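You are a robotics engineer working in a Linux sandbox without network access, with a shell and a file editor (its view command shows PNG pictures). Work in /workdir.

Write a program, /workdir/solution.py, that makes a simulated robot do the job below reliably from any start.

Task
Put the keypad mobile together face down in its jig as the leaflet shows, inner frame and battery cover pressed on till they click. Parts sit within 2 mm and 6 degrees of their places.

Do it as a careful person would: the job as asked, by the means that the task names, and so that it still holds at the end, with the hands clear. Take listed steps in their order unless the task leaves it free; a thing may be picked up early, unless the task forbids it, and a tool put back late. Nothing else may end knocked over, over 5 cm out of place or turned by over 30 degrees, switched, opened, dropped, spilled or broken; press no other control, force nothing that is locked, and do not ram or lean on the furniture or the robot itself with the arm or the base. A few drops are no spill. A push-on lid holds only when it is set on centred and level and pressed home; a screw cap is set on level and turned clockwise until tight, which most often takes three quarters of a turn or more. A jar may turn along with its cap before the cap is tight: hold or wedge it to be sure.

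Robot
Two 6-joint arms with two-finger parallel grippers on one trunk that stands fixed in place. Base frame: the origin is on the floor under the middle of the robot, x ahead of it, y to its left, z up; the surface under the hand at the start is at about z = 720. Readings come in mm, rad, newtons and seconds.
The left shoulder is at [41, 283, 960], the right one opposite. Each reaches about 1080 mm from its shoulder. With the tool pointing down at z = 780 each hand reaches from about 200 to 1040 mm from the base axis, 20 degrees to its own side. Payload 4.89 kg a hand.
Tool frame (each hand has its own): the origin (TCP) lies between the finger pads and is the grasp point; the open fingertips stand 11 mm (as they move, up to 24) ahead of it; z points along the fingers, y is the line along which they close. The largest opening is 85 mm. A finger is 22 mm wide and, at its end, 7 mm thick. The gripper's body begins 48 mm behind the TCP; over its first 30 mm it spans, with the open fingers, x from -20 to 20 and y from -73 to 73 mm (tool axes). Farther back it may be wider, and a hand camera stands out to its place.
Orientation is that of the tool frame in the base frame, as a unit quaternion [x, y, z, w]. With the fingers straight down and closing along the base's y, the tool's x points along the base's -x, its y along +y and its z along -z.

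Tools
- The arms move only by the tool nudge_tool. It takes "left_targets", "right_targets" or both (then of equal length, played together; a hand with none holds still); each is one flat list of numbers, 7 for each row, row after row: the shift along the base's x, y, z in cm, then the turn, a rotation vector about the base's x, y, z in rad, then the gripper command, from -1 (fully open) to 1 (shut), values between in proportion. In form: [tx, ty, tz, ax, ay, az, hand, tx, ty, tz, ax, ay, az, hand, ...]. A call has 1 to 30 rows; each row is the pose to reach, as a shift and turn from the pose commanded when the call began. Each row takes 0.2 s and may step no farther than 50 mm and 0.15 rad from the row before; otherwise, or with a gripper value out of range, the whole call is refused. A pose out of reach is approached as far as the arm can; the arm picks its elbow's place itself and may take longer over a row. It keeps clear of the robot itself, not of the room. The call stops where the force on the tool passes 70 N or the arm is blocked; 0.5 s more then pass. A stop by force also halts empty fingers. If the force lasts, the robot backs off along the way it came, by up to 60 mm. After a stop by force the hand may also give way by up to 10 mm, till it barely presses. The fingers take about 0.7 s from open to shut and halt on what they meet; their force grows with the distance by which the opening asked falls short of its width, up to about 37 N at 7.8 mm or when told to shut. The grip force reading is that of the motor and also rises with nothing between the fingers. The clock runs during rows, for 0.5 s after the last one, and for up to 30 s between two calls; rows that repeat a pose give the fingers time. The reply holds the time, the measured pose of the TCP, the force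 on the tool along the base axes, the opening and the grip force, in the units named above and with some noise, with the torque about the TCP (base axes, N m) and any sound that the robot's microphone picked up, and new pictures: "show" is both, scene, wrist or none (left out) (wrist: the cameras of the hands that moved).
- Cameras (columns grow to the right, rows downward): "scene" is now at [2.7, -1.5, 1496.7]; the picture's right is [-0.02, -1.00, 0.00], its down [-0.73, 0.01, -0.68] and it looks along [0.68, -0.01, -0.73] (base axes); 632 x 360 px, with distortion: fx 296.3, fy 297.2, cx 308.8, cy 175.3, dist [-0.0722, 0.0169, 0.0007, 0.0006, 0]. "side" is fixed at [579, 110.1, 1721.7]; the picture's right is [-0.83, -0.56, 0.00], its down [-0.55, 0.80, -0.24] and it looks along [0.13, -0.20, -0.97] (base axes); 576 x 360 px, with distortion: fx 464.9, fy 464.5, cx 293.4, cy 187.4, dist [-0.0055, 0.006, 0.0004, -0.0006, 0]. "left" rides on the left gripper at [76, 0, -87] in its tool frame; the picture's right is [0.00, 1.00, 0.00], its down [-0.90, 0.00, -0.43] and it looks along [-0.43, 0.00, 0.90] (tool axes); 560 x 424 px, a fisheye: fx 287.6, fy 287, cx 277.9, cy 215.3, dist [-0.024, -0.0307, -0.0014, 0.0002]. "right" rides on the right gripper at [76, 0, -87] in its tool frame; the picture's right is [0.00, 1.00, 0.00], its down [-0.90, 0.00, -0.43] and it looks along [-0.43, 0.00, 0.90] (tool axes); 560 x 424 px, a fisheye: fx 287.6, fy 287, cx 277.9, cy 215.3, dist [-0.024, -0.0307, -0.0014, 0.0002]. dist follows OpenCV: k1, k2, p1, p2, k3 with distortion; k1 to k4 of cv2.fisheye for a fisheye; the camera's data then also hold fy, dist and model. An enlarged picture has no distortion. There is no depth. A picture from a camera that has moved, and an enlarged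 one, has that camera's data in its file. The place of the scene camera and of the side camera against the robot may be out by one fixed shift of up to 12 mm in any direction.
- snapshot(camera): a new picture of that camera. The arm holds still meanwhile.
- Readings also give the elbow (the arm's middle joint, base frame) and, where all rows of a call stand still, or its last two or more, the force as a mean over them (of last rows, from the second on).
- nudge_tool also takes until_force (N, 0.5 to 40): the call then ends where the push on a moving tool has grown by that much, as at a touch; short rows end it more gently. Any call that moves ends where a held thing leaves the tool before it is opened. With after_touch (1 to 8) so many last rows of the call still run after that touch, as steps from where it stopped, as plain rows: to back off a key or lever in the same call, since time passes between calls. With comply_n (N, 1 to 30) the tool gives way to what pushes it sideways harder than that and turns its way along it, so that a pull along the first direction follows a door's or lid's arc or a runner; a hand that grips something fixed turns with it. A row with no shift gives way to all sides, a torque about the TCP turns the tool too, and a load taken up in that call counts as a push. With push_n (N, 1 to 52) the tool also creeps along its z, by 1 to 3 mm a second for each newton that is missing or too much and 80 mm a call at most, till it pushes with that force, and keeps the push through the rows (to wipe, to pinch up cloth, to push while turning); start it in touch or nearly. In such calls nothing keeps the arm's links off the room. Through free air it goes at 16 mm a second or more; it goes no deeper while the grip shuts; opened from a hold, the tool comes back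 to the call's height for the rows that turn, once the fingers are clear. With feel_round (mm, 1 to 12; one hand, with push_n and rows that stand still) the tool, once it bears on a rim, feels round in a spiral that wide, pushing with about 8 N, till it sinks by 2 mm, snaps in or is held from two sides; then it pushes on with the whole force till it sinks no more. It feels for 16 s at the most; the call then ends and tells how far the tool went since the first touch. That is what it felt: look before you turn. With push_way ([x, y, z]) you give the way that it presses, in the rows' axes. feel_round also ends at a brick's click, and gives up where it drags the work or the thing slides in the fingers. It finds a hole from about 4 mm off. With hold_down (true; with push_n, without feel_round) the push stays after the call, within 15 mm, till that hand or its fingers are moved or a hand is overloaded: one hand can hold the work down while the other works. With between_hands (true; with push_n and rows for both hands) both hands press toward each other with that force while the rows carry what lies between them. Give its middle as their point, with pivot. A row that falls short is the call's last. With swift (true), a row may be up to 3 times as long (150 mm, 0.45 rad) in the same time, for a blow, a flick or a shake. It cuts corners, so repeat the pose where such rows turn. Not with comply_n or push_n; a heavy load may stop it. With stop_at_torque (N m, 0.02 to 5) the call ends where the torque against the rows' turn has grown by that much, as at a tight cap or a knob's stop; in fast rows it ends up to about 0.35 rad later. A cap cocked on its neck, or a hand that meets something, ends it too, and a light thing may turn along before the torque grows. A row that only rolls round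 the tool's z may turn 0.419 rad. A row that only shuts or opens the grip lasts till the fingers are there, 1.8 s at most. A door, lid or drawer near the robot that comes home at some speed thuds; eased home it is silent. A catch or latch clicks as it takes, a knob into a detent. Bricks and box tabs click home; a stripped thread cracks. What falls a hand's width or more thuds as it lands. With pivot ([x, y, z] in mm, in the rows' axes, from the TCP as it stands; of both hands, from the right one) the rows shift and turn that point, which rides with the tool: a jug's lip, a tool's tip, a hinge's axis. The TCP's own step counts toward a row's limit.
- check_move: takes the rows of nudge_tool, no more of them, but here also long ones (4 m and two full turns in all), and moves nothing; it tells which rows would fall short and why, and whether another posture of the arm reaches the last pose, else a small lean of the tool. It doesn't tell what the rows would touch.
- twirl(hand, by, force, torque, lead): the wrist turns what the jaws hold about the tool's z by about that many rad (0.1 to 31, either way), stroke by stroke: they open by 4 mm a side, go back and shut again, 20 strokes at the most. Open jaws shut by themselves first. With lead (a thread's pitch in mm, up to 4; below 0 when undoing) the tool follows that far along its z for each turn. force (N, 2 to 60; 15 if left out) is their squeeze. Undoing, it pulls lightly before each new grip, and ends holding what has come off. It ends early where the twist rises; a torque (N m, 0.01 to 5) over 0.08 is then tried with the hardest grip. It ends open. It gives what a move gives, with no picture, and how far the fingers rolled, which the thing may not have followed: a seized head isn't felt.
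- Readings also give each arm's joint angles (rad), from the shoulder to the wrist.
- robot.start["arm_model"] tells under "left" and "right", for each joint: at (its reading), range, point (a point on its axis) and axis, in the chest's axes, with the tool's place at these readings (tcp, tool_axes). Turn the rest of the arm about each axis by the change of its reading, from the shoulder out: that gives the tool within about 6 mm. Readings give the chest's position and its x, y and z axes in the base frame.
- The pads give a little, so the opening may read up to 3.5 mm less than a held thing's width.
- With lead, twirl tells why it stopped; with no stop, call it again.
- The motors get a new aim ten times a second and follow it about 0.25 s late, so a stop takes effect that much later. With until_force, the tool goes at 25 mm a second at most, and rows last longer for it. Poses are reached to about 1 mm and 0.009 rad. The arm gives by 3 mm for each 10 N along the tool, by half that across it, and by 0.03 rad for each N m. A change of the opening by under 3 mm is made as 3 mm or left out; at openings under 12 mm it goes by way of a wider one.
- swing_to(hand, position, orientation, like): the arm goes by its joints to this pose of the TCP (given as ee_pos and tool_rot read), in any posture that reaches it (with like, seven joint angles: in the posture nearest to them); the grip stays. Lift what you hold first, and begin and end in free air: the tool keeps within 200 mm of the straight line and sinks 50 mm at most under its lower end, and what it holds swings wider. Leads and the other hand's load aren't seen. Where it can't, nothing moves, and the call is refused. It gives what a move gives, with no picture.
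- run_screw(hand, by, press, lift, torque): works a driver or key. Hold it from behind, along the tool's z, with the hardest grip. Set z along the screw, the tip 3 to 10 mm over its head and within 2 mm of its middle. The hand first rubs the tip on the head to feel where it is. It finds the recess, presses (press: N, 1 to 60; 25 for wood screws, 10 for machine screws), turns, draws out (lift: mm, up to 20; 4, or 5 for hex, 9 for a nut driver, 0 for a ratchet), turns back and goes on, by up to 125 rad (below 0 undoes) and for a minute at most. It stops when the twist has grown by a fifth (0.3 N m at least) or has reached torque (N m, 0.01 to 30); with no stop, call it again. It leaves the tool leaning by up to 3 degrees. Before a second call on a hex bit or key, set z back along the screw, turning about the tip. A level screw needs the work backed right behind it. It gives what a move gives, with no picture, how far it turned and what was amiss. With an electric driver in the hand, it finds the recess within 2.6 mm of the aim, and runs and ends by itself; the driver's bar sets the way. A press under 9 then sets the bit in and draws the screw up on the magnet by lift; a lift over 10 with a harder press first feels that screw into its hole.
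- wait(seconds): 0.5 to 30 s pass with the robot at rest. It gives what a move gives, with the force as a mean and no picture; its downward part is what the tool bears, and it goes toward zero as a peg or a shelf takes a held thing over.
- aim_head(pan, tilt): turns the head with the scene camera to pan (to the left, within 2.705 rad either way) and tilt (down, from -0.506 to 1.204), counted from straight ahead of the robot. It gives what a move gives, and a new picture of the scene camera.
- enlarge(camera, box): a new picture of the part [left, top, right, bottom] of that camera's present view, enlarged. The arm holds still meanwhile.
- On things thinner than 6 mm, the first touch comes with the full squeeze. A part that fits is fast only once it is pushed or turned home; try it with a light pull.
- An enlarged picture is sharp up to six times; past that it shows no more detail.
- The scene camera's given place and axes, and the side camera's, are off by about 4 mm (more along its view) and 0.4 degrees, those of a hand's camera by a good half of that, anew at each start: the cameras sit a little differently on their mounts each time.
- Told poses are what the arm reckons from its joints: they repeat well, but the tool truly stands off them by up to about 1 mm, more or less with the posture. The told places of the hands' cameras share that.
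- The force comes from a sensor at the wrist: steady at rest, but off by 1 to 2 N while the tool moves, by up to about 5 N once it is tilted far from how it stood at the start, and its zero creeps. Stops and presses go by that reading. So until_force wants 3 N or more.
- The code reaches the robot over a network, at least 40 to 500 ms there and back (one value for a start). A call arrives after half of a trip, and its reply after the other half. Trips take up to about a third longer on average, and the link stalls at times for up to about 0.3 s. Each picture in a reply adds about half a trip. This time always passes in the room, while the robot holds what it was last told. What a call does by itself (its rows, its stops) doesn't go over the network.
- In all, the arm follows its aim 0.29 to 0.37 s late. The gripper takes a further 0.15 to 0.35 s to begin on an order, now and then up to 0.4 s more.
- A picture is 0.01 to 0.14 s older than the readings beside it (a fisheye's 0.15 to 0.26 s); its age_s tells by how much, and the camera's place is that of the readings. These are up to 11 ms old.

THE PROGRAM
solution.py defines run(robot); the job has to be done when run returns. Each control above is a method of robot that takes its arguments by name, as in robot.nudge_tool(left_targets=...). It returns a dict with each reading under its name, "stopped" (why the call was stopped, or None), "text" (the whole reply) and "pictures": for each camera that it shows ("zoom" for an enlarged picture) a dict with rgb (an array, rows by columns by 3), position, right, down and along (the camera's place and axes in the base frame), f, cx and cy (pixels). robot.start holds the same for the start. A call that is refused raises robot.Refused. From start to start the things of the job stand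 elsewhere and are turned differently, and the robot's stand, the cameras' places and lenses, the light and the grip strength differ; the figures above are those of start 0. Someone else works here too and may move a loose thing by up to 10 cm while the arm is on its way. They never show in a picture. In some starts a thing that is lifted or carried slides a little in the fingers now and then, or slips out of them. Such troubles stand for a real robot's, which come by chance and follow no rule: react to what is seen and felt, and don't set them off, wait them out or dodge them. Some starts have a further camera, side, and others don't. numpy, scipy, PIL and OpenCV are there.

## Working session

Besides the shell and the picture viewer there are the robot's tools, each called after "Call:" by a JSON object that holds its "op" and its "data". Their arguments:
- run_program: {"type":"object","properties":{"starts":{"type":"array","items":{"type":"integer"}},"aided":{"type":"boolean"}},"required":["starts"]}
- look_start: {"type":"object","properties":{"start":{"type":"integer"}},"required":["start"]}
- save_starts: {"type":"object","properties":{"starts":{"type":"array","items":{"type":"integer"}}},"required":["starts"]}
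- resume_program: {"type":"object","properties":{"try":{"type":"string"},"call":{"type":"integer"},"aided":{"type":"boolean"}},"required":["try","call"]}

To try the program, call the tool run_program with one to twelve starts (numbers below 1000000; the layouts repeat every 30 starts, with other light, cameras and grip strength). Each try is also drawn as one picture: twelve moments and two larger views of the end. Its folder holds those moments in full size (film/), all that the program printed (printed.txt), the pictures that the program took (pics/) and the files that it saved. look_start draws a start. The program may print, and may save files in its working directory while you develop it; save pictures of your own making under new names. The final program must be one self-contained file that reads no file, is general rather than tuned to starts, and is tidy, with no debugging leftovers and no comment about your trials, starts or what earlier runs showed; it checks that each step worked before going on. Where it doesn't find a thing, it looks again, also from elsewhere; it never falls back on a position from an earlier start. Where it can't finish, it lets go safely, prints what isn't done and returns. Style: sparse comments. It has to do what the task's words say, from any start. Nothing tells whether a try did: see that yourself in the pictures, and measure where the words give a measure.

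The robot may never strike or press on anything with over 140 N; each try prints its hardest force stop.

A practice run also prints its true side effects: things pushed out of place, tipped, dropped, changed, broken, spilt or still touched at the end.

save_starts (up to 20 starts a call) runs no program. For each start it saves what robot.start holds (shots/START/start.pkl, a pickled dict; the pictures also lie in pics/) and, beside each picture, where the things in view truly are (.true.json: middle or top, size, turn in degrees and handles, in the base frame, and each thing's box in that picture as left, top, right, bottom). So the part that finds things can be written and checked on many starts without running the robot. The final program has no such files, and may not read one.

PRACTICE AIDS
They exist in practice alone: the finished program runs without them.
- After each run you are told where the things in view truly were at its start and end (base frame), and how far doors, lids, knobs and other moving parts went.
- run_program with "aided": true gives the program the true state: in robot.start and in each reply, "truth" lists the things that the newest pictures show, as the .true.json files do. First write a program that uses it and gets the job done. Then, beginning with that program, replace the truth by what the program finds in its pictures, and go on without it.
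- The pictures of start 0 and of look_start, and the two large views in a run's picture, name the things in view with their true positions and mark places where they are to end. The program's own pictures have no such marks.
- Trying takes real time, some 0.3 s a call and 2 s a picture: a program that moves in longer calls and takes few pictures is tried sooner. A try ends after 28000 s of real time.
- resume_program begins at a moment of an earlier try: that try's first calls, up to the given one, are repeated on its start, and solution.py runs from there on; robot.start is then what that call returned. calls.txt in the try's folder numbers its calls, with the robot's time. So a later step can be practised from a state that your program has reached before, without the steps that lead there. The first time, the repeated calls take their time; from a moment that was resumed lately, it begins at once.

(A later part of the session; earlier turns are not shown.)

Call:
{"op": "run_program", "data": {"starts": [46,47,48,49,92,93,94,95,96,97,98,99]}}

```text
start 46: the program ran to its end; ended at 1972 s after 835 calls; force stops 0; side effects: none; picture: runs/064_start46/film.png
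truly, at the start (base frame, mm): blue front shell middle [507.0, 76.0, 725.0], turned -96.0 degrees; red earpiece middle [576.0, 90.0, 722.0], turned -118.0 degrees; silver charging socket middle [565.0, -3.0, 722.0], turned -146.0 degrees; white display middle [809.0, 89.0, 722.0], turned 146.0 degrees; grey keypad middle [747.0, 267.0, 723.0], turned 127.0 degrees; green main board middle [823.0, 234.0, 730.0], turned -82.0 degrees; yellow torch lamp middle [887.0, 139.0, 723.0], turned -44.0 degrees; black phone camera middle [655.0, 271.0, 723.0], turned 133.0 degrees; gold vibration motor middle [660.0, 46.0, 723.0], turned 173.0 degrees; orange ringer middle [777.0, -5.0, 723.0], turned -29.0 degrees; keypad mobile battery middle [771.0, -75.0, 723.0], turned -7.0 degrees; grey inner frame middle [608.0, -73.0, 725.0], turned 16.0 degrees; blue battery cover middle [657.0, 369.0, 724.0], turned 150.0 degrees; return label middle [773.0, 455.0, 795.0], turned -90.0 degrees; brown mailer right inner wall middle [622.0, 517.0, 721.0], turned to 0.0 degrees (shut 90.0, open 0.0); brown mailer right wall top middle [622.0, 549.0, 721.0], turned to 0.0 degrees (shut 90.0, open 0.0)
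truly, at the end (base frame, mm): blue front shell middle [740.0, 119.0, 741.0], turned -90.0 degrees; red earpiece middle [740.0, 173.0, 740.0], turned -90.0 degrees; silver charging socket middle [740.0, 64.0, 740.0], turned 90.0 degrees; white display middle [740.0, 144.0, 740.0], turned -90.0 degrees; grey keypad middle [740.0, 96.0, 740.0], turned -90.0 degrees; green main board middle [740.0, 119.0, 745.0], turned -90.0 degrees; yellow torch lamp middle [740.0, 174.0, 751.0], turned 90.0 degrees; black phone camera middle [740.0, 159.0, 751.0], turned 179.0 degrees; gold vibration motor middle [739.0, 123.0, 751.0], turned 170.0 degrees; orange ringer middle [740.0, 141.0, 751.0], turned 90.0 degrees; keypad mobile battery middle [739.0, 88.0, 751.0], turned -90.0 degrees; grey inner frame middle [740.0, 119.0, 745.0], turned -90.0 degrees; blue battery cover middle [740.0, 119.0, 752.0], turned -90.0 degrees; brown mailer right front ear middle [537.0, 590.0, 721.0], turned to -0.0 degrees (shut 90.0, open 0.0); brown mailer right inner wall middle [622.0, 517.0, 721.0], turned to 0.0 degrees (shut 90.0, open 0.0); brown mailer right wall top middle [622.0, 549.0, 721.0], turned to 0.0 degrees (shut 90.0, open 0.0)
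truly, parts that move: brown mailer right inner wall turns from 90 (shut) to 0 (open) degrees: 0 at the start, 0 to 0 on the way, 0 at the end; brown mailer right wall top turns from 90 (shut) to 0 (open) degrees: 0 at the start, 0 to 0 on the way, 0 at the end; brown mailer right front ear turns from 90 (shut) to 0 (open) degrees: -0 at the start, -0 to -0 on the way, -0 at the end
Trying again, as the main board was dropped (test).
Trying again, as the fingers missed the main board.
Trying again, as the fingers missed the main board.
Trying again, as the fingers missed the main board.
Trying again, as the fingers missed the main board.
Trying again, as the fingers missed the main board.
Trying again, as the vibration motor is not where it was.
Trying again, as the battery cover was dropped (test).
The mobile is assembled.
real 4153s cpu 334s

start 47: the program ran to its end; ended at 2952 s after 1207 calls; force stops 0; side effects: none; picture: runs/064_start47/film.png
truly, at the start (base frame, mm): blue front shell middle [697.0, -74.0, 725.0], turned -67.0 degrees; silver charging socket middle [607.0, 315.0, 722.0], turned 143.0 degrees; white display middle [665.0, 207.0, 722.0], turned 59.0 degrees; grey keypad middle [677.0, 110.0, 723.0], turned 15.0 degrees; green main board middle [874.0, 153.0, 730.0], turned -87.0 degrees; yellow torch lamp middle [548.0, 104.0, 723.0], turned -62.0 degrees; orange ringer middle [719.0, 30.0, 723.0], turned -57.0 degrees; keypad mobile battery middle [803.0, -22.0, 723.0], turned 16.0 degrees; grey inner frame middle [574.0, -90.0, 725.0], turned 105.0 degrees; blue battery cover middle [705.0, 328.0, 724.0], turned -171.0 degrees; return label middle [823.0, 455.0, 795.0], turned -90.0 degrees; brown mailer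 right inner wall middle [672.0, 517.0, 721.0], turned to 0.0 degrees (shut 90.0, open 0.0); brown mailer right wall top middle [672.0, 549.0, 721.0], turned to 0.0 degrees (shut 90.0, open 0.0); brown mailer right front ear middle [587.0, 590.0, 721.0], turned to -0.0 degrees (shut 90.0, open 0.0); brown mailer right outer wall middle [672.0, 582.0, 721.0], turned to -0.0 degrees (shut 90.0, open 0.0); brown mailer right back ear middle [757.0, 590.0, 721.0], turned to 0.0 degrees (shut 90.0, open 0.0)
truly, at the end (base frame, mm): blue front shell middle [790.0, 120.0, 741.0], turned -90.0 degrees; silver charging socket middle [790.0, 64.0, 740.0], turned 89.0 degrees; white display middle [790.0, 144.0, 740.0], turned -90.0 degrees; grey keypad middle [790.0, 96.0, 740.0], turned -90.0 degrees; green main board middle [790.0, 119.0, 745.0], turned -90.0 degrees; yellow torch lamp middle [790.0, 174.0, 751.0], turned -90.0 degrees; orange ringer middle [790.0, 141.0, 751.0], turned 90.0 degrees; keypad mobile battery middle [790.0, 88.0, 751.0], turned -90.0 degrees; grey inner frame middle [790.0, 120.0, 745.0], turned -90.0 degrees; blue battery cover middle [790.0, 120.0, 752.0], turned -90.0 degrees; brown mailer right front ear middle [587.0, 590.0, 721.0], turned to -0.0 degrees (shut 90.0, open 0.0); brown mailer front wall middle [586.0, 710.0, 721.0], turned to 0.0 degrees (shut 90.0, open 0.0); brown mailer right inner wall middle [672.0, 517.0, 721.0], turned to 0.0 degrees (shut 90.0, open 0.0); brown mailer right wall top middle [672.0, 549.0, 721.0], turned to 0.0 degrees (shut 90.0, open 0.0); brown mailer right outer wall middle [672.0, 582.0, 721.0], turned to -0.0 degrees (shut 90.0, open 0.0); brown mailer middle [672.0, 710.0, 721.0], turned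 -90.0 degrees
truly, parts that move: brown mailer right inner wall turns from 90 (shut) to 0 (open) degrees: 0 at the start, 0 to 0 on the way, 0 at the end; brown mailer right wall top turns from 90 (shut) to 0 (open) degrees: 0 at the start, 0 to 0 on the way, 0 at the end; brown mailer right front ear turns from 90 (shut) to 0 (open) degrees: -0 at the start, -0 to -0 on the way, -0 at the end; brown mailer right outer wall turns from 90 (shut) to 0 (open) degrees: -0 at the start, -0 to -0 on the way, -0 at the end; brown mailer right back ear turns from 90 (shut) to 0 (open) degrees: 0 at the start, 0 to 0 on the way, 0 at the end; brown mailer front wall turns from 90 (shut) to 0 (open) degrees: 0 at the start, 0 to 0 on the way, 0 at the end; brown mailer right lid wing turns from 90 (shut) to 0 (open) degrees: 0 at the start, 0 to 0 on the way, 0 at the end
Trying again, as the main board was dropped (test).
Trying again, as the fingers are held up beside the main board.
Trying again, as the fingers are held up beside the main board.
Trying again, as the fingers missed the main board.
Trying again, as the fingers missed the main board.
Trying again, as the fingers missed the main board.
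Trying again, as the fingers missed the main board.
Trying again, as the fingers missed the main board.
Trying again, as the inner frame was dropped (test).
Trying again, as the inner frame is not where it was.
Trying again, as the inner frame is not where it was.
Trying again, as the torch lamp slipped out of the fingers.
The mobile is assembled.
real 6076s cpu 720s

start 48: the program ran to its end; ended at 1340 s after 592 calls; force stops 0; side effects: none; picture: runs/064_start48/film.png
truly, at the start (base frame, mm): blue front shell middle [759.0, -128.0, 725.0], turned -95.0 degrees; red earpiece middle [659.0, 133.0, 722.0], turned 42.0 degrees; silver charging socket middle [889.0, 56.0, 722.0], turned 90.0 degrees; white display middle [935.0, 273.0, 722.0], turned -100.0 degrees; grey keypad middle [785.0, 212.0, 723.0], turned -59.0 degrees; green main board middle [973.0, 84.0, 730.0], turned -92.0 degrees; yellow torch lamp middle [750.0, 25.0, 723.0], turned -44.0 degrees; black phone camera middle [816.0, -80.0, 723.0], turned 163.0 degrees; gold vibration motor middle [744.0, 150.0, 723.0], turned -126.0 degrees; orange ringer middle [974.0, -47.0, 723.0], turned 119.0 degrees; keypad mobile battery middle [908.0, -68.0, 723.0], turned 149.0 degrees; grey inner frame middle [634.0, 18.0, 725.0], turned -73.0 degrees; blue battery cover middle [638.0, 313.0, 724.0], turned -110.0 degrees; return label middle [873.0, 405.0, 795.0], turned -90.0 degrees; brown mailer right inner wall middle [722.0, 467.0, 721.0], turned to 0.0 degrees (shut 90.0, open 0.0); brown mailer right wall top middle [722.0, 499.0, 721.0], turned to 0.0 degrees (shut 90.0, open 0.0)
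truly, at the end (base frame, mm): blue front shell middle [840.0, 69.0, 741.0], turned -90.0 degrees; red earpiece middle [841.0, 123.0, 740.0], turned 90.0 degrees; silver charging socket middle [840.0, 15.0, 740.0], turned 90.0 degrees; white display middle [841.0, 94.0, 740.0], turned -90.0 degrees; grey keypad middle [841.0, 47.0, 740.0], turned -90.0 degrees; green main board middle [896.0, 257.0, 722.0], turned -88.0 degrees; yellow torch lamp middle [750.0, 25.0, 723.0], turned -44.0 degrees; black phone camera middle [816.0, -80.0, 723.0], turned 163.0 degrees; gold vibration motor middle [744.0, 150.0, 723.0], turned -126.0 degrees; orange ringer middle [974.0, -47.0, 723.0], turned 119.0 degrees; keypad mobile battery middle [908.0, -68.0, 723.0], turned 149.0 degrees; grey inner frame middle [634.0, 18.0, 725.0], turned -73.0 degrees; blue battery cover middle [638.0, 313.0, 724.0], turned -110.0 degrees; brown mailer right front ear middle [637.0, 540.0, 721.0], turned to -0.0 degrees (shut 90.0, open 0.0); brown mailer front wall middle [636.0, 660.0, 721.0], turned to 0.0 degrees (shut 90.0, open 0.0); brown mailer right outer wall middle [722.0, 532.0, 721.0], turned to -0.0 degrees (shut 90.0, open 0.0)
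truly, parts that move: brown mailer right inner wall turns from 90 (shut) to 0 (open) degrees: 0 at the start, 0 to 0 on the way, 0 at the end; brown mailer right wall top turns from 90 (shut) to 0 (open) degrees: 0 at the start, 0 to 0 on the way, 0 at the end; brown mailer right front ear turns from 90 (shut) to 0 (open) degrees: -0 at the start, -0 to -0 on the way, -0 at the end; brown mailer front wall turns from 90 (shut) to 0 (open) degrees: 0 at the start, 0 to 0 on the way, 0 at the end; brown mailer right outer wall turns from 90 (shut) to 0 (open) degrees: -0 at the start, -0 to -0 on the way, -0 at the end
Trying again, as the main board was dropped (test).
Trying again, as the fingers missed the main board.
Trying again, as the fingers missed the main board.
Trying again, as the fingers missed the main board.
Trying again, as the fingers missed the main board.
Trying again, as the fingers missed the main board.
Trying again, as the fingers missed the main board.
Trying again, as the fingers missed the main board.
Trying again, as the fingers missed the main board.
Trying again, as the fingers missed the main board.
Trying again, as the fingers missed the main board.
Trying again, as the fingers missed the main board.
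Trying again, as the fingers missed the main board.
Trying again, as the fingers missed the main board.
Stopped, as the main board could not be fitted. Not fitted: main board, inner frame, camera, vibration motor, torch lamp, ringer, battery, battery cover
real 2882s cpu 271s

start 49: the program ran to its end; ended at 1403 s after 618 calls; force stops 0; side effects: none; picture: runs/064_start49/film.png
truly, at the start (base frame, mm): blue front shell middle [747.0, -2.0, 725.0], turned -95.0 degrees; red earpiece middle [654.0, -74.0, 722.0], turned 41.0 degrees; silver charging socket middle [644.0, 142.0, 722.0], turned -40.0 degrees; white display middle [695.0, 129.0, 722.0], turned 35.0 degrees; grey keypad middle [888.0, 222.0, 723.0], turned 97.0 degrees; green main board middle [926.0, 56.0, 730.0], turned -90.0 degrees; yellow torch lamp middle [805.0, -85.0, 723.0], turned 166.0 degrees; black phone camera middle [611.0, -52.0, 723.0], turned -29.0 degrees; gold vibration motor middle [899.0, -233.0, 723.0], turned 154.0 degrees; orange ringer middle [750.0, -180.0, 723.0], turned -118.0 degrees; keypad mobile battery middle [884.0, -148.0, 723.0], turned -20.0 degrees; grey inner frame middle [620.0, 45.0, 725.0], turned 1.0 degrees; blue battery cover middle [690.0, 258.0, 724.0], turned 71.0 degrees; brown mailer right inner wall middle [722.0, 417.0, 721.0], turned to 0.0 degrees (shut 90.0, open 0.0); brown mailer right front ear middle [637.0, 490.0, 721.0], turned to -0.0 degrees (shut 90.0, open 0.0); brown mailer right wall top middle [722.0, 449.0, 721.0], turned to 0.0 degrees (shut 90.0, open 0.0)
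truly, at the end (base frame, mm): blue front shell middle [840.0, 20.0, 741.0], turned -90.0 degrees; red earpiece middle [840.0, 74.0, 740.0], turned 90.0 degrees; silver charging socket middle [840.0, -36.0, 740.0], turned -90.0 degrees; white display middle [840.0, 45.0, 740.0], turned -90.0 degrees; grey keypad middle [840.0, -4.0, 740.0], turned -90.0 degrees; green main board middle [820.0, 229.0, 722.0], turned -87.0 degrees; yellow torch lamp middle [805.0, -85.0, 723.0], turned 166.0 degrees; black phone camera middle [611.0, -52.0, 723.0], turned -29.0 degrees; gold vibration motor middle [899.0, -233.0, 723.0], turned 154.0 degrees; orange ringer middle [750.0, -180.0, 723.0], turned -118.0 degrees; keypad mobile battery middle [884.0, -148.0, 723.0], turned -20.0 degrees; grey inner frame middle [620.0, 45.0, 725.0], turned 1.0 degrees; blue battery cover middle [690.0, 258.0, 724.0], turned 71.0 degrees; brown mailer right front ear middle [637.0, 490.0, 721.0], turned to -0.0 degrees (shut 90.0, open 0.0); brown mailer front wall middle [636.0, 610.0, 721.0], turned to 0.0 degrees (shut 90.0, open 0.0); brown mailer left front ear middle [637.0, 730.0, 721.0], turned to -0.0 degrees (shut 90.0, open 0.0)
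truly, parts that move: brown mailer right inner wall turns from 90 (shut) to 0 (open) degrees: 0 at the start, 0 to 0 on the way, 0 at the end; brown mailer right front ear turns from 90 (shut) to 0 (open) degrees: -0 at the start, -0 to -0 on the way, -0 at the end; brown mailer right wall top turns from 90 (shut) to 0 (open) degrees: 0 at the start, 0 to 0 on the way, 0 at the end; brown mailer front wall turns from 90 (shut) to 0 (open) degrees: 0 at the start, 0 to 0 on the way, 0 at the end; brown mailer left front ear turns from 90 (shut) to 0 (open) degrees: -0 at the start, -0 to -0 on the way, -0 at the end
Trying again, as the main board was dropped (test).
Trying again, as the fingers are held up beside the main board.
Trying again, as the fingers are held up beside the main board.
Trying again, as the fingers are held up beside the main board.
Trying again, as the fingers are held up beside the main board.
Trying again, as the fingers missed the main board.
Trying again, as the main board is not seen between the fingers.
Trying again, as the fingers missed the main board.
Trying again, as the fingers missed the main board.
Trying again, as the fingers missed the main board.
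Trying again, as the fingers missed the main board.
Trying again, as the fingers missed the main board.
Trying again, as the fingers missed the main board.
Trying again, as the fingers missed the main board.
Stopped, as the main board could not be fitted. Not fitted: main board, inner frame, camera, vibration motor, torch lamp, ringer, battery, battery cover
real 2887s cpu 312s

start 92: the program ran to its end; ended at 1618 s after 687 calls; force stops 0; side effects: none; picture: runs/064_start92/film.png
truly, at the start (base frame, mm): blue front shell middle [747.0, -59.0, 725.0], turned 31.0 degrees; red earpiece middle [942.0, 190.0, 722.0], turned -142.0 degrees; silver charging socket middle [645.0, 174.0, 722.0], turned -68.0 degrees; white display middle [818.0, 121.0, 722.0], turned 126.0 degrees; grey keypad middle [943.0, 329.0, 723.0], turned -33.0 degrees; green main board middle [1010.0, 84.0, 730.0], turned -95.0 degrees; yellow torch lamp middle [830.0, 243.0, 723.0], turned 52.0 degrees; black phone camera middle [713.0, 24.0, 723.0], turned -6.0 degrees; gold vibration motor middle [766.0, 219.0, 723.0], turned 23.0 degrees; orange ringer middle [990.0, 176.0, 723.0], turned -100.0 degrees; keypad mobile battery middle [733.0, 96.0, 723.0], turned -71.0 degrees; grey inner frame middle [771.0, 341.0, 725.0], turned -88.0 degrees; blue battery cover middle [636.0, 272.0, 724.0], turned -85.0 degrees; brown mailer right inner wall middle [772.0, 517.0, 721.0], turned to 0.0 degrees (shut 90.0, open 0.0); brown mailer right front ear middle [687.0, 590.0, 721.0], turned to -0.0 degrees (shut 90.0, open 0.0)
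truly, at the end (base frame, mm): blue front shell middle [883.0, 110.0, 743.0], turned -97.0 degrees; red earpiece middle [890.0, 163.0, 742.0], turned 79.0 degrees; silver charging socket middle [875.0, 55.0, 746.0], turned -100.0 degrees; white display middle [886.0, 135.0, 742.0], turned -98.0 degrees; grey keypad middle [880.0, 88.0, 743.0], turned -98.0 degrees; green main board middle [856.0, 339.0, 722.0], turned -87.0 degrees; yellow torch lamp middle [830.0, 243.0, 723.0], turned 52.0 degrees; black phone camera middle [713.0, 24.0, 723.0], turned -6.0 degrees; gold vibration motor middle [766.0, 219.0, 723.0], turned 23.0 degrees; orange ringer middle [982.0, 265.0, 723.0], turned 178.0 degrees; keypad mobile battery middle [733.0, 96.0, 723.0], turned -71.0 degrees; grey inner frame middle [771.0, 341.0, 725.0], turned -88.0 degrees; blue battery cover middle [636.0, 272.0, 724.0], turned -85.0 degrees; brown mailer right front ear middle [687.0, 590.0, 721.0], turned to -0.0 degrees (shut 90.0, open 0.0)
truly, parts that move: brown mailer right inner wall turns from 90 (shut) to 0 (open) degrees: 0 at the start, 0 to 0 on the way, 0 at the end; brown mailer right front ear turns from 90 (shut) to 0 (open) degrees: -0 at the start, -0 to -0 on the way, -0 at the end; brown mailer right wall top turns from 90 (shut) to 0 (open) degrees: 0 at the start, 0 to 0 on the way, 0 at the end
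Trying again, as the fingers are held up beside the earpiece.
Trying again, as the main board was dropped (test).
Trying again, as the fingers are held up beside the main board.
Trying again, as the fingers are held up beside the main board.
Trying again, as the fingers missed the main board.
Trying again, as the fingers missed the main board.
Trying again, as the fingers missed the main board.
Trying again, as the fingers missed the main board.
Trying again, as the fingers missed the main board.
Trying again, as the fingers missed the main board.
Trying again, as the fingers missed the main board.
Trying again, as the fingers missed the main board.
Trying again, as the fingers missed the main board.
Trying again, as the main board does not sit in its place.
Trying again, as the fingers missed the main board.
Trying again, as the main board is not where it was.
Stopped, as the main board could not be fitted. Not fitted: main board, inner frame, camera, vibration motor, torch lamp, ringer, battery, battery cover
real 3326s cpu 393s

start 93: the program ran to its end; ended at 1131 s after 399 calls; force stops 0; side effects: none; picture: runs/064_start93/film.png
truly, at the start (base frame, mm): blue front shell middle [774.0, 81.0, 725.0], turned -110.0 degrees; red earpiece middle [906.0, -92.0, 722.0], turned 13.0 degrees; silver charging socket middle [960.0, 182.0, 722.0], turned -84.0 degrees; white display middle [763.0, -35.0, 722.0], turned -142.0 degrees; grey keypad middle [769.0, 225.0, 723.0], turned 103.0 degrees; green main board middle [916.0, 70.0, 730.0], turned -77.0 degrees; yellow torch lamp middle [915.0, -53.0, 723.0], turned -108.0 degrees; black phone camera middle [726.0, -177.0, 723.0], turned -7.0 degrees; gold vibration motor middle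 [752.0, -126.0, 723.0], turned -28.0 degrees; orange ringer middle [811.0, -226.0, 723.0], turned -158.0 degrees; keypad mobile battery middle [977.0, -260.0, 723.0], turned 45.0 degrees; grey inner frame middle [626.0, -107.0, 725.0], turned 4.0 degrees; blue battery cover middle [648.0, 29.0, 724.0], turned 65.0 degrees; brown mailer right inner wall middle [722.0, 367.0, 721.0], turned to 0.0 degrees (shut 90.0, open 0.0); brown mailer right front ear middle [637.0, 440.0, 721.0], turned to -0.0 degrees (shut 90.0, open 0.0); brown mailer right wall top middle [722.0, 399.0, 721.0], turned to 0.0 degrees (shut 90.0, open 0.0)
truly, at the end (base frame, mm): blue front shell middle [748.0, 86.0, 725.0], turned -115.0 degrees; red earpiece middle [906.0, -92.0, 722.0], turned 13.0 degrees; silver charging socket middle [960.0, 182.0, 722.0], turned -84.0 degrees; white display middle [763.0, -35.0, 722.0], turned -142.0 degrees; grey keypad middle [769.0, 225.0, 723.0], turned 103.0 degrees; green main board middle [916.0, 70.0, 730.0], turned -77.0 degrees; yellow torch lamp middle [915.0, -53.0, 723.0], turned -108.0 degrees; black phone camera middle [726.0, -177.0, 723.0], turned -7.0 degrees; gold vibration motor middle [752.0, -126.0, 723.0], turned -28.0 degrees; orange ringer middle [811.0, -226.0, 723.0], turned -158.0 degrees; keypad mobile battery middle [977.0, -260.0, 723.0], turned 45.0 degrees; grey inner frame middle [626.0, -107.0, 725.0], turned 4.0 degrees; blue battery cover middle [680.0, 73.0, 724.0], turned 65.0 degrees; brown mailer front wall middle [636.0, 560.0, 721.0], turned to 0.0 degrees (shut 90.0, open 0.0); brown mailer right front ear middle [637.0, 440.0, 721.0], turned to -0.0 degrees (shut 90.0, open 0.0); brown mailer left front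 ear middle [637.0, 680.0, 721.0], turned to -0.0 degrees (shut 90.0, open 0.0)
truly, parts that move: brown mailer right inner wall turns from 90 (shut) to 0 (open) degrees: 0 at the start, 0 to 0 on the way, 0 at the end; brown mailer right front ear turns from 90 (shut) to 0 (open) degrees: -0 at the start, -0 to -0 on the way, -0 at the end; brown mailer right wall top turns from 90 (shut) to 0 (open) degrees: 0 at the start, 0 to 0 on the way, 0 at the end; brown mailer front wall turns from 90 (shut) to 0 (open) degrees: 0 at the start, 0 to 0 on the way, 0 at the end; brown mailer left front ear turns from 90 (shut) to 0 (open) degrees: -0 at the start, -0 to -0 on the way, -0 at the end
Trying again, as the fingers are held up beside the front shell.
Trying again, as the fingers are held up beside the front shell.
Trying again, as the fingers are held up beside the front shell.
Trying again, as the fingers are held up beside the front shell.
Trying again, as the fingers are held up beside the front shell.
Trying again, as the fingers are held up beside the front shell.
Trying again, as the fingers are held up beside the front shell.
Trying again, as the fingers are held up beside the front shell.
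Trying again, as the fingers are held up beside the front shell.
Trying again, as the fingers are held up beside the front shell.
Trying again, as the fingers are held up beside the front shell.
Trying again, as the fingers are held up beside the front shell.
Trying again, as the fingers are held up beside the front shell.
Trying again, as the fingers are held up beside the front shell.
Trying again, as the fingers are held up beside the front shell.
Trying again, as the fingers are held up beside the front shell.
Trying again, as the fingers are held up beside the front shell.
Stopped, as the front shell could not be fitted. Not fitted: front shell, earpiece, charging socket, display, keypad, main board, inner frame, camera, vibration motor, torch lamp, ringer, battery, battery cover
real 2308s cpu 313s

start 94: the program ran to its end; ended at 1666 s after 761 calls; force stops 0; side effects: none; picture: runs/064_start94/film.png
truly, at the start (base frame, mm): blue front shell middle [691.0, 56.0, 725.0], turned -122.0 degrees; red earpiece middle [742.0, -69.0, 722.0], turned 152.0 degrees; silver charging socket middle [600.0, -61.0, 722.0], turned 74.0 degrees; white display middle [789.0, 208.0, 722.0], turned 70.0 degrees; grey keypad middle [938.0, 223.0, 723.0], turned -87.0 degrees; green main board middle [962.0, 119.0, 730.0], turned -102.0 degrees; yellow torch lamp middle [825.0, -83.0, 723.0], turned -113.0 degrees; black phone camera middle [868.0, 182.0, 723.0], turned -21.0 degrees; gold vibration motor middle [868.0, -110.0, 723.0], turned -29.0 degrees; orange ringer middle [749.0, -142.0, 723.0], turned -131.0 degrees; keypad mobile battery middle [822.0, -133.0, 723.0], turned 91.0 degrees; grey inner frame middle [962.0, -71.0, 725.0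], turned 112.0 degrees; blue battery cover middle [671.0, 244.0, 724.0], turned -116.0 degrees; brown mailer right inner wall middle [722.0, 467.0, 721.0], turned to 0.0 degrees (shut 90.0, open 0.0); return label middle [873.0, 405.0, 795.0], turned -90.0 degrees; brown mailer right wall top middle [722.0, 499.0, 721.0], turned to 0.0 degrees (shut 90.0, open 0.0)
truly, at the end (base frame, mm): blue front shell middle [841.0, 69.0, 741.0], turned -90.0 degrees; red earpiece middle [841.0, 123.0, 740.0], turned 90.0 degrees; silver charging socket middle [840.0, 15.0, 740.0], turned -90.0 degrees; white display middle [841.0, 94.0, 740.0], turned -90.0 degrees; grey keypad middle [840.0, 47.0, 740.0], turned -90.0 degrees; green main board middle [841.0, 69.0, 745.0], turned -90.0 degrees; yellow torch lamp middle [825.0, -83.0, 723.0], turned -113.0 degrees; black phone camera middle [862.0, 181.0, 723.0], turned -13.0 degrees; gold vibration motor middle [868.0, -110.0, 723.0], turned -29.0 degrees; orange ringer middle [749.0, -142.0, 723.0], turned -131.0 degrees; keypad mobile battery middle [822.0, -133.0, 723.0], turned 91.0 degrees; grey inner frame middle [962.0, -71.0, 725.0], turned 112.0 degrees; blue battery cover middle [671.0, 244.0, 724.0], turned -116.0 degrees; brown mailer right front ear middle [637.0, 540.0, 721.0], turned to -0.0 degrees (shut 90.0, open 0.0); brown mailer front wall middle [636.0, 660.0, 721.0], turned to 0.0 degrees (shut 90.0, open 0.0); brown mailer right outer wall middle [722.0, 532.0, 721.0], turned to -0.0 degrees (shut 90.0, open 0.0)
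truly, parts that move: brown mailer right inner wall turns from 90 (shut) to 0 (open) degrees: 0 at the start, 0 to 0 on the way, 0 at the end; brown mailer right wall top turns from 90 (shut) to 0 (open) degrees: 0 at the start, 0 to 0 on the way, 0 at the end; brown mailer right front ear turns from 90 (shut) to 0 (open) degrees: -0 at the start, -0 to -0 on the way, -0 at the end; brown mailer front wall turns from 90 (shut) to 0 (open) degrees: 0 at the start, 0 to 0 on the way, 0 at the end; brown mailer right outer wall turns from 90 (shut) to 0 (open) degrees: -0 at the start, -0 to -0 on the way, -0 at the end
Trying again, as the earpiece has slid in the fingers.
Trying again, as the charging socket slipped out of the fingers.
Trying again, as the main board was dropped (test).
Trying again, as the fingers missed the main board.
Trying again, as the fingers missed the main board.
Trying again, as the fingers missed the main board.
Trying again, as the fingers missed the main board.
Trying again, as the fingers missed the main board.
Trying again, as the fingers missed the main board.
Trying again, as the fingers missed the main board.
Trying again, as the fingers missed the main board.
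Trying again, as the fingers missed the main board.
Trying again, as the fingers missed the main board.
Trying again, as the fingers missed the main board.
Trying again, as the main board slipped out of the fingers.
Stopped, as the main board could not be fitted. Not fitted: main board, inner frame, camera, vibration motor, torch lamp, ringer, battery, battery cover
real 3462s cpu 293s

start 95: the program ran to its end; ended at 1743 s after 700 calls; force stops 0; side effects: none; picture: runs/064_start95/film.png
truly, at the start (base frame, mm): blue front shell middle [752.0, -8.0, 725.0], turned -93.0 degrees; red earpiece middle [610.0, -65.0, 722.0], turned 10.0 degrees; silver charging socket middle [624.0, 132.0, 722.0], turned -29.0 degrees; white display middle [586.0, -2.0, 722.0], turned -76.0 degrees; grey keypad middle [916.0, 95.0, 723.0], turned -156.0 degrees; green main board middle [935.0, -24.0, 730.0], turned -68.0 degrees; yellow torch lamp middle [880.0, -187.0, 723.0], turned 54.0 degrees; black phone camera middle [844.0, -224.0, 723.0], turned -79.0 degrees; gold vibration motor middle [994.0, -118.0, 723.0], turned 80.0 degrees; orange ringer middle [632.0, -123.0, 723.0], turned 177.0 degrees; keypad mobile battery middle [815.0, -338.0, 723.0], turned 37.0 degrees; grey inner frame middle [686.0, -258.0, 725.0], turned 34.0 degrees; blue battery cover middle [675.0, 90.0, 724.0], turned -90.0 degrees; brown mailer right inner wall middle [722.0, 317.0, 721.0], turned to 0.0 degrees (shut 90.0, open 0.0); return label middle [873.0, 255.0, 795.0], turned -90.0 degrees; brown mailer right wall top middle [722.0, 349.0, 721.0], turned to 0.0 degrees (shut 90.0, open 0.0)
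truly, at the end (base frame, mm): blue front shell middle [839.0, -80.0, 741.0], turned -90.0 degrees; red earpiece middle [840.0, -26.0, 740.0], turned 90.0 degrees; silver charging socket middle [839.0, -135.0, 740.0], turned -90.0 degrees; white display middle [839.0, -55.0, 740.0], turned -90.0 degrees; grey keypad middle [840.0, -103.0, 740.0], turned -90.0 degrees; green main board middle [912.0, -70.0, 726.0], turned -81.0 degrees; yellow torch lamp middle [880.0, -187.0, 723.0], turned 54.0 degrees; black phone camera middle [844.0, -224.0, 723.0], turned -79.0 degrees; gold vibration motor middle [994.0, -118.0, 723.0], turned 80.0 degrees; orange ringer middle [632.0, -123.0, 723.0], turned 177.0 degrees; keypad mobile battery middle [815.0, -338.0, 723.0], turned 37.0 degrees; grey inner frame middle [686.0, -258.0, 725.0], turned 34.0 degrees; blue battery cover middle [675.0, 90.0, 724.0], turned -90.0 degrees; brown mailer front wall middle [636.0, 510.0, 721.0], turned to 0.0 degrees (shut 90.0, open 0.0); brown mailer left front ear middle [637.0, 630.0, 721.0], turned to -0.0 degrees (shut 90.0, open 0.0); brown mailer right front ear middle [637.0, 390.0, 721.0], turned to -0.0 degrees (shut 90.0, open 0.0)
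truly, parts that move: brown mailer right inner wall turns from 90 (shut) to 0 (open) degrees: 0 at the start, 0 to 0 on the way, 0 at the end; brown mailer right wall top turns from 90 (shut) to 0 (open) degrees: 0 at the start, 0 to 0 on the way, 0 at the end; brown mailer right front ear turns from 90 (shut) to 0 (open) degrees: -0 at the start, -0 to -0 on the way, -0 at the end; brown mailer front wall turns from 90 (shut) to 0 (open) degrees: 0 at the start, 0 to 0 on the way, 0 at the end; brown mailer left front ear turns from 90 (shut) to 0 (open) degrees: -0 at the start, -0 to -0 on the way, -0 at the end
Trying again, as the earpiece slipped out of the fingers.
Trying again, as the main board was dropped (test).
Trying again, as the main board slipped out of the fingers.
Trying again, as the fingers are held up beside the main board.
Trying again, as the fingers are held up beside the main board.
Trying again, as the fingers are held up beside the main board.
Trying again, as the fingers are held up beside the main board.
Trying again, as the fingers are held up beside the main board.
Trying again, as the fingers are held up beside the main board.
Trying again, as the fingers are held up beside the main board.
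Trying again, as the fingers are held up beside the main board.
Trying again, as the fingers are held up beside the main board.
Trying again, as the fingers are held up beside the main board.
Trying again, as the fingers are held up beside the main board.
Trying again, as the fingers are held up beside the main board.
Trying again, as the fingers are held up beside the main board.
Stopped, as the main board could not be fitted. Not fitted: main board, inner frame, camera, vibration motor, torch lamp, ringer, battery, battery cover
real 3509s cpu 298s

start 96: the program ran to its end; ended at 1623 s after 636 calls; force stops 0; side effects: none; picture: runs/064_start96/film.png
truly, at the start (base frame, mm): blue front shell middle [639.0, 115.0, 725.0], turned -105.0 degrees; red earpiece middle [551.0, -68.0, 722.0], turned 140.0 degrees; silver charging socket middle [493.0, 184.0, 722.0], turned -170.0 degrees; white display middle [761.0, 221.0, 722.0], turned 103.0 degrees; grey keypad middle [630.0, -30.0, 723.0], turned -111.0 degrees; green main board middle [835.0, 90.0, 730.0], turned -90.0 degrees; yellow torch lamp middle [881.0, 165.0, 723.0], turned -114.0 degrees; black phone camera middle [871.0, -162.0, 723.0], turned 149.0 degrees; gold vibration motor middle [810.0, -173.0, 723.0], turned -151.0 degrees; orange ringer middle [582.0, -129.0, 723.0], turned 11.0 degrees; keypad mobile battery middle [753.0, -147.0, 723.0], turned -15.0 degrees; grey inner frame middle [653.0, -161.0, 725.0], turned -87.0 degrees; blue battery cover middle [672.0, 274.0, 724.0], turned 102.0 degrees; return label middle [773.0, 405.0, 795.0], turned -90.0 degrees; brown mailer right inner wall middle [622.0, 467.0, 721.0], turned to 0.0 degrees (shut 90.0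, open 0.0); brown mailer right wall top middle [622.0, 499.0, 721.0], turned to 0.0 degrees (shut 90.0, open 0.0)
truly, at the end (base frame, mm): blue front shell middle [740.0, 70.0, 741.0], turned -90.0 degrees; red earpiece middle [740.0, 124.0, 740.0], turned -90.0 degrees; silver charging socket middle [739.0, 15.0, 740.0], turned -91.0 degrees; white display middle [739.0, 95.0, 740.0], turned -90.0 degrees; grey keypad middle [740.0, 47.0, 740.0], turned -90.0 degrees; green main board middle [823.0, 253.0, 722.0], turned -90.0 degrees; yellow torch lamp middle [881.0, 165.0, 723.0], turned -114.0 degrees; black phone camera middle [871.0, -162.0, 723.0], turned 149.0 degrees; gold vibration motor middle [810.0, -173.0, 723.0], turned -151.0 degrees; orange ringer middle [582.0, -129.0, 723.0], turned 11.0 degrees; keypad mobile battery middle [753.0, -147.0, 723.0], turned -15.0 degrees; grey inner frame middle [653.0, -161.0, 725.0], turned -87.0 degrees; blue battery cover middle [672.0, 274.0, 724.0], turned 102.0 degrees; brown mailer right front ear middle [537.0, 540.0, 721.0], turned to -0.0 degrees (shut 90.0, open 0.0); brown mailer front wall middle [536.0, 660.0, 721.0], turned to 0.0 degrees (shut 90.0, open 0.0); brown mailer right outer wall middle [622.0, 532.0, 721.0], turned to -0.0 degrees (shut 90.0, open 0.0)
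truly, parts that move: brown mailer right inner wall turns from 90 (shut) to 0 (open) degrees: 0 at the start, 0 to 0 on the way, 0 at the end; brown mailer right wall top turns from 90 (shut) to 0 (open) degrees: 0 at the start, 0 to 0 on the way, 0 at the end; brown mailer right front ear turns from 90 (shut) to 0 (open) degrees: -0 at the start, -0 to -0 on the way, -0 at the end; brown mailer front wall turns from 90 (shut) to 0 (open) degrees: 0 at the start, 0 to 0 on the way, 0 at the end; brown mailer right outer wall turns from 90 (shut) to 0 (open) degrees: -0 at the start, -0 to -0 on the way, -0 at the end
Trying again, as the main board was dropped (test).
Trying again, as the fingers missed the main board.
Trying again, as the fingers missed the main board.
Trying again, as the fingers missed the main board.
Trying again, as the fingers missed the main board.
Trying again, as the fingers missed the main board.
Trying again, as the fingers missed the main board.
Trying again, as the fingers missed the main board.
Trying again, as the fingers missed the main board.
Trying again, as the fingers missed the main board.
Trying again, as the fingers missed the main board.
Trying again, as the fingers missed the main board.
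Trying again, as the fingers missed the main board.
Stopped, as the main board could not be fitted. Not fitted: main board, inner frame, camera, vibration motor, torch lamp, ringer, battery, battery cover
real 3249s cpu 436s

start 97: the program ran to its end; ended at 2001 s after 766 calls; force stops 0; side effects: none; picture: runs/064_start97/film.png
truly, at the start (base frame, mm): blue front shell middle [768.0, 8.0, 725.0], turned -8.0 degrees; red earpiece middle [924.0, 132.0, 722.0], turned -38.0 degrees; silver charging socket middle [769.0, -133.0, 722.0], turned 173.0 degrees; white display middle [830.0, 234.0, 722.0], turned 139.0 degrees; grey keypad middle [987.0, 182.0, 723.0], turned 101.0 degrees; green main board middle [996.0, -15.0, 730.0], turned -92.0 degrees; yellow torch lamp middle [815.0, -153.0, 723.0], turned 169.0 degrees; black phone camera middle [962.0, -111.0, 723.0], turned -18.0 degrees; gold vibration motor middle [955.0, -275.0, 723.0], turned -108.0 degrees; orange ringer middle [872.0, -226.0, 723.0], turned 98.0 degrees; keypad mobile battery middle [947.0, -201.0, 723.0], turned 146.0 degrees; grey inner frame middle [672.0, -170.0, 725.0], turned 39.0 degrees; blue battery cover middle [734.0, 180.0, 724.0], turned -88.0 degrees; brown mailer right inner wall middle [772.0, 367.0, 721.0], turned to 0.0 degrees (shut 90.0, open 0.0); brown mailer right wall top middle [772.0, 399.0, 721.0], turned to 0.0 degrees (shut 90.0, open 0.0); brown mailer right front ear middle [687.0, 440.0, 721.0], turned to -0.0 degrees (shut 90.0, open 0.0)
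truly, at the end (base frame, mm): blue front shell middle [890.0, -30.0, 741.0], turned -90.0 degrees; red earpiece middle [891.0, 24.0, 740.0], turned -90.0 degrees; silver charging socket middle [890.0, -85.0, 740.0], turned 90.0 degrees; white display middle [891.0, -5.0, 740.0], turned -90.0 degrees; grey keypad middle [890.0, -53.0, 740.0], turned -90.0 degrees; green main board middle [1006.0, 119.0, 722.0], turned -94.0 degrees; yellow torch lamp middle [815.0, -153.0, 723.0], turned 169.0 degrees; black phone camera middle [962.0, -111.0, 723.0], turned -18.0 degrees; gold vibration motor middle [955.0, -275.0, 723.0], turned -108.0 degrees; orange ringer middle [872.0, -226.0, 723.0], turned 98.0 degrees; keypad mobile battery middle [947.0, -201.0, 723.0], turned 146.0 degrees; grey inner frame middle [672.0, -170.0, 725.0], turned 39.0 degrees; blue battery cover middle [734.0, 180.0, 724.0], turned -88.0 degrees; brown mailer front wall middle [686.0, 560.0, 721.0], turned to 0.0 degrees (shut 90.0, open 0.0); brown mailer right front ear middle [687.0, 440.0, 721.0], turned to -0.0 degrees (shut 90.0, open 0.0); brown mailer left front ear middle [687.0, 680.0, 721.0], turned to -0.0 degrees (shut 90.0, open 0.0)
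truly, parts that move: brown mailer right inner wall turns from 90 (shut) to 0 (open) degrees: 0 at the start, 0 to 0 on the way, 0 at the end; brown mailer right wall top turns from 90 (shut) to 0 (open) degrees: 0 at the start, 0 to 0 on the way, 0 at the end; brown mailer right front ear turns from 90 (shut) to 0 (open) degrees: -0 at the start, -0 to -0 on the way, -0 at the end; brown mailer front wall turns from 90 (shut) to 0 (open) degrees: 0 at the start, 0 to 0 on the way, 0 at the end; brown mailer left front ear turns from 90 (shut) to 0 (open) degrees: -0 at the start, -0 to -0 on the way, -0 at the end; brown mailer right lid wing turns from 90 (shut) to 0 (open) degrees: 0 at the start, 0 to 0 on the way, 0 at the end
Trying again, as the display slipped out of the fingers.
Trying again, as the fingers missed the display.
Trying again, as the display slipped out of the fingers.
Trying again, as the display has slid in the fingers.
Trying again, as the main board was dropped (test).
Trying again, as the fingers are held up beside the main board.
Trying again, as the fingers are held up beside the main board.
Trying again, as the main board lies out of reach.
Trying again, as the main board lies out of reach.
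Trying again, as the main board lies out of reach.
Trying again, as the main board lies out of reach.
Trying again, as the main board lies out of reach.
Trying again, as the main board lies out of reach.
Trying again, as the main board lies out of reach.
Trying again, as the main board lies out of reach.
Trying again, as the main board lies out of reach.
Trying again, as the main board lies out of reach.
Trying again, as the main board lies out of reach.
Trying again, as the main board lies out of reach.
Trying again, as the main board lies out of reach.
Stopped, as the main board could not be fitted. Not fitted: main board, inner frame, camera, vibration motor, torch lamp, ringer, battery, battery cover
real 4273s cpu 575s

start 98: the program ran to its end; ended at 1408 s after 704 calls; force stops 1, the hardest at 70 N; side effects: none; picture: runs/064_start98/film.png
truly, at the start (base frame, mm): blue front shell middle [761.0, 57.0, 725.0], turned -90.0 degrees; red earpiece middle [921.0, -201.0, 722.0], turned -23.0 degrees; silver charging socket middle [678.0, -87.0, 722.0], turned -79.0 degrees; white display middle [967.0, 168.0, 722.0], turned -176.0 degrees; grey keypad middle [889.0, 154.0, 723.0], turned 95.0 degrees; green main board middle [935.0, -10.0, 730.0], turned -90.0 degrees; yellow torch lamp middle [736.0, -49.0, 723.0], turned -1.0 degrees; black phone camera middle [775.0, -39.0, 723.0], turned -137.0 degrees; gold vibration motor middle [698.0, -41.0, 723.0], turned 41.0 degrees; orange ringer middle [853.0, -182.0, 723.0], turned 103.0 degrees; keypad mobile battery middle [981.0, 84.0, 723.0], turned 173.0 degrees; grey inner frame middle [655.0, -169.0, 725.0], turned -178.0 degrees; blue battery cover middle [668.0,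 224.0, 724.0], turned 167.0 degrees; brown mailer right inner wall middle [722.0, 367.0, 721.0], turned to 0.0 degrees (shut 90.0, open 0.0); return label middle [873.0, 305.0, 795.0], turned -90.0 degrees; brown mailer right wall top middle [722.0, 399.0, 721.0], turned to 0.0 degrees (shut 90.0, open 0.0)
truly, at the end (base frame, mm): blue front shell middle [840.0, -30.0, 741.0], turned -90.0 degrees; red earpiece middle [840.0, 24.0, 740.0], turned 90.0 degrees; silver charging socket middle [840.0, -85.0, 740.0], turned -90.0 degrees; white display middle [840.0, -5.0, 740.0], turned -90.0 degrees; grey keypad middle [840.0, -53.0, 740.0], turned -90.0 degrees; green main board middle [840.0, -30.0, 745.0], turned -90.0 degrees; yellow torch lamp middle [840.0, 25.0, 751.0], turned 91.0 degrees; black phone camera middle [840.0, 10.0, 751.0], turned 180.0 degrees; gold vibration motor middle [840.0, -27.0, 751.0], turned 38.0 degrees; orange ringer middle [840.0, -8.0, 751.0], turned -90.0 degrees; keypad mobile battery middle [840.0, -62.0, 751.0], turned -90.0 degrees; grey inner frame middle [840.0, -30.0, 745.0], turned -90.0 degrees; blue battery cover middle [840.0, -30.0, 752.0], turned -90.0 degrees; brown mailer front wall middle [636.0, 560.0, 721.0], turned to 0.0 degrees (shut 90.0, open 0.0); brown mailer right front ear middle [637.0, 440.0, 721.0], turned to -0.0 degrees (shut 90.0, open 0.0); brown mailer left front ear middle [637.0, 680.0, 721.0], turned to -0.0 degrees (shut 90.0, open 0.0)
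truly, parts that move: brown mailer right inner wall turns from 90 (shut) to 0 (open) degrees: 0 at the start, 0 to 0 on the way, 0 at the end; brown mailer right wall top turns from 90 (shut) to 0 (open) degrees: 0 at the start, 0 to 0 on the way, 0 at the end; brown mailer front wall turns from 90 (shut) to 0 (open) degrees: 0 at the start, 0 to 0 on the way, 0 at the end; brown mailer right front ear turns from 90 (shut) to 0 (open) degrees: -0 at the start, -0 to -0 on the way, -0 at the end; brown mailer left front ear turns from 90 (shut) to 0 (open) degrees: -0 at the start, -0 to -0 on the way, -0 at the end; brown mailer right outer wall turns from 90 (shut) to 0 (open) degrees: -0 at the start, -0 to -0 on the way, -0 at the end
Trying again, as the main board was dropped (test).
Trying again, as the main board slipped out of the fingers.
Trying again, as the battery cover was dropped (test).
The mobile is assembled.
real 3204s cpu 221s

start 99: the program ran to its end; ended at 1323 s after 587 calls; force stops 0; side effects: none; picture: runs/064_start99/film.png
truly, at the start (base frame, mm): blue front shell middle [650.0, -234.0, 725.0], turned -119.0 degrees; red earpiece middle [844.0, 127.0, 722.0], turned -140.0 degrees; silver charging socket middle [555.0, -35.0, 722.0], turned -91.0 degrees; white display middle [610.0, -92.0, 722.0], turned -115.0 degrees; grey keypad middle [834.0, 71.0, 723.0], turned 20.0 degrees; green main board middle [857.0, -67.0, 730.0], turned -95.0 degrees; yellow torch lamp middle [803.0, -5.0, 723.0], turned 72.0 degrees; black phone camera middle [682.0, 23.0, 723.0], turned -143.0 degrees; gold vibration motor middle [749.0, -239.0, 723.0], turned 130.0 degrees; orange ringer middle [805.0, -168.0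, 723.0], turned 102.0 degrees; keypad mobile battery middle [759.0, -298.0, 723.0], turned -35.0 degrees; grey inner frame middle [489.0, 7.0, 725.0], turned -83.0 degrees; blue battery cover middle [599.0, 189.0, 724.0], turned 50.0 degrees; return label middle [773.0, 255.0, 795.0], turned -90.0 degrees; red press pad middle [753.0, -637.0, 723.0], turned -88.0 degrees; brown mailer right inner wall middle [622.0, 317.0, 721.0], turned to 0.0 degrees (shut 90.0, open 0.0)
truly, at the end (base frame, mm): blue front shell middle [740.0, -80.0, 741.0], turned -90.0 degrees; red earpiece middle [740.0, -26.0, 740.0], turned 90.0 degrees; silver charging socket middle [740.0, -134.0, 740.0], turned -89.0 degrees; white display middle [740.0, -55.0, 740.0], turned -90.0 degrees; grey keypad middle [740.0, -102.0, 740.0], turned -90.0 degrees; green main board middle [846.0, 108.0, 722.0], turned -84.0 degrees; yellow torch lamp middle [801.0, 169.0, 723.0], turned 96.0 degrees; black phone camera middle [682.0, 23.0, 723.0], turned -143.0 degrees; gold vibration motor middle [749.0, -239.0, 723.0], turned 130.0 degrees; orange ringer middle [805.0, -168.0, 723.0], turned 102.0 degrees; keypad mobile battery middle [759.0, -298.0, 723.0], turned -35.0 degrees; grey inner frame middle [489.0, 7.0, 725.0], turned -83.0 degrees; blue battery cover middle [599.0, 189.0, 724.0], turned 50.0 degrees; brown mailer front wall middle [536.0, 510.0, 721.0], turned to 0.0 degrees (shut 90.0, open 0.0); brown mailer left front ear middle [537.0, 630.0, 721.0], turned to -0.0 degrees (shut 90.0, open 0.0); brown mailer right front ear middle [537.0, 390.0, 721.0], turned to -0.0 degrees (shut 90.0, open 0.0)
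truly, parts that move: brown mailer right inner wall turns from 90 (shut) to 0 (open) degrees: 0 at the start, 0 to 0 on the way, 0 at the end; brown mailer right wall top turns from 90 (shut) to 0 (open) degrees: 0 at the start, 0 to 0 on the way, 0 at the end; brown mailer right lid wing turns from 90 (shut) to 0 (open) degrees: 0 at the start, 0 to 0 on the way, 0 at the end; brown mailer front wall turns from 90 (shut) to 0 (open) degrees: 0 at the start, 0 to 0 on the way, 0 at the end; brown mailer left front ear turns from 90 (shut) to 0 (open) degrees: -0 at the start, -0 to -0 on the way, -0 at the end; brown mailer right front ear turns from 90 (shut) to 0 (open) degrees: -0 at the start, -0 to -0 on the way, -0 at the end
Trying again, as the main board was dropped (test).
Trying again, as the fingers missed the main board.
Trying again, as the fingers missed the main board.
Trying again, as the fingers missed the main board.
Trying again, as the fingers missed the main board.
Trying again, as the fingers missed the main board.
Trying again, as the fingers missed the main board.
Trying again, as the fingers missed the main board.
Trying again, as the fingers missed the main board.
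Trying again, as the fingers missed the main board.
Trying again, as the fingers missed the main board.
Trying again, as the fingers missed the main board.
Trying again, as the fingers missed the main board.
Stopped, as the main board could not be fitted. Not fitted: main board, inner frame, camera, vibration motor, torch lamp, ringer, battery, battery cover
real 2770s cpu 277s
```

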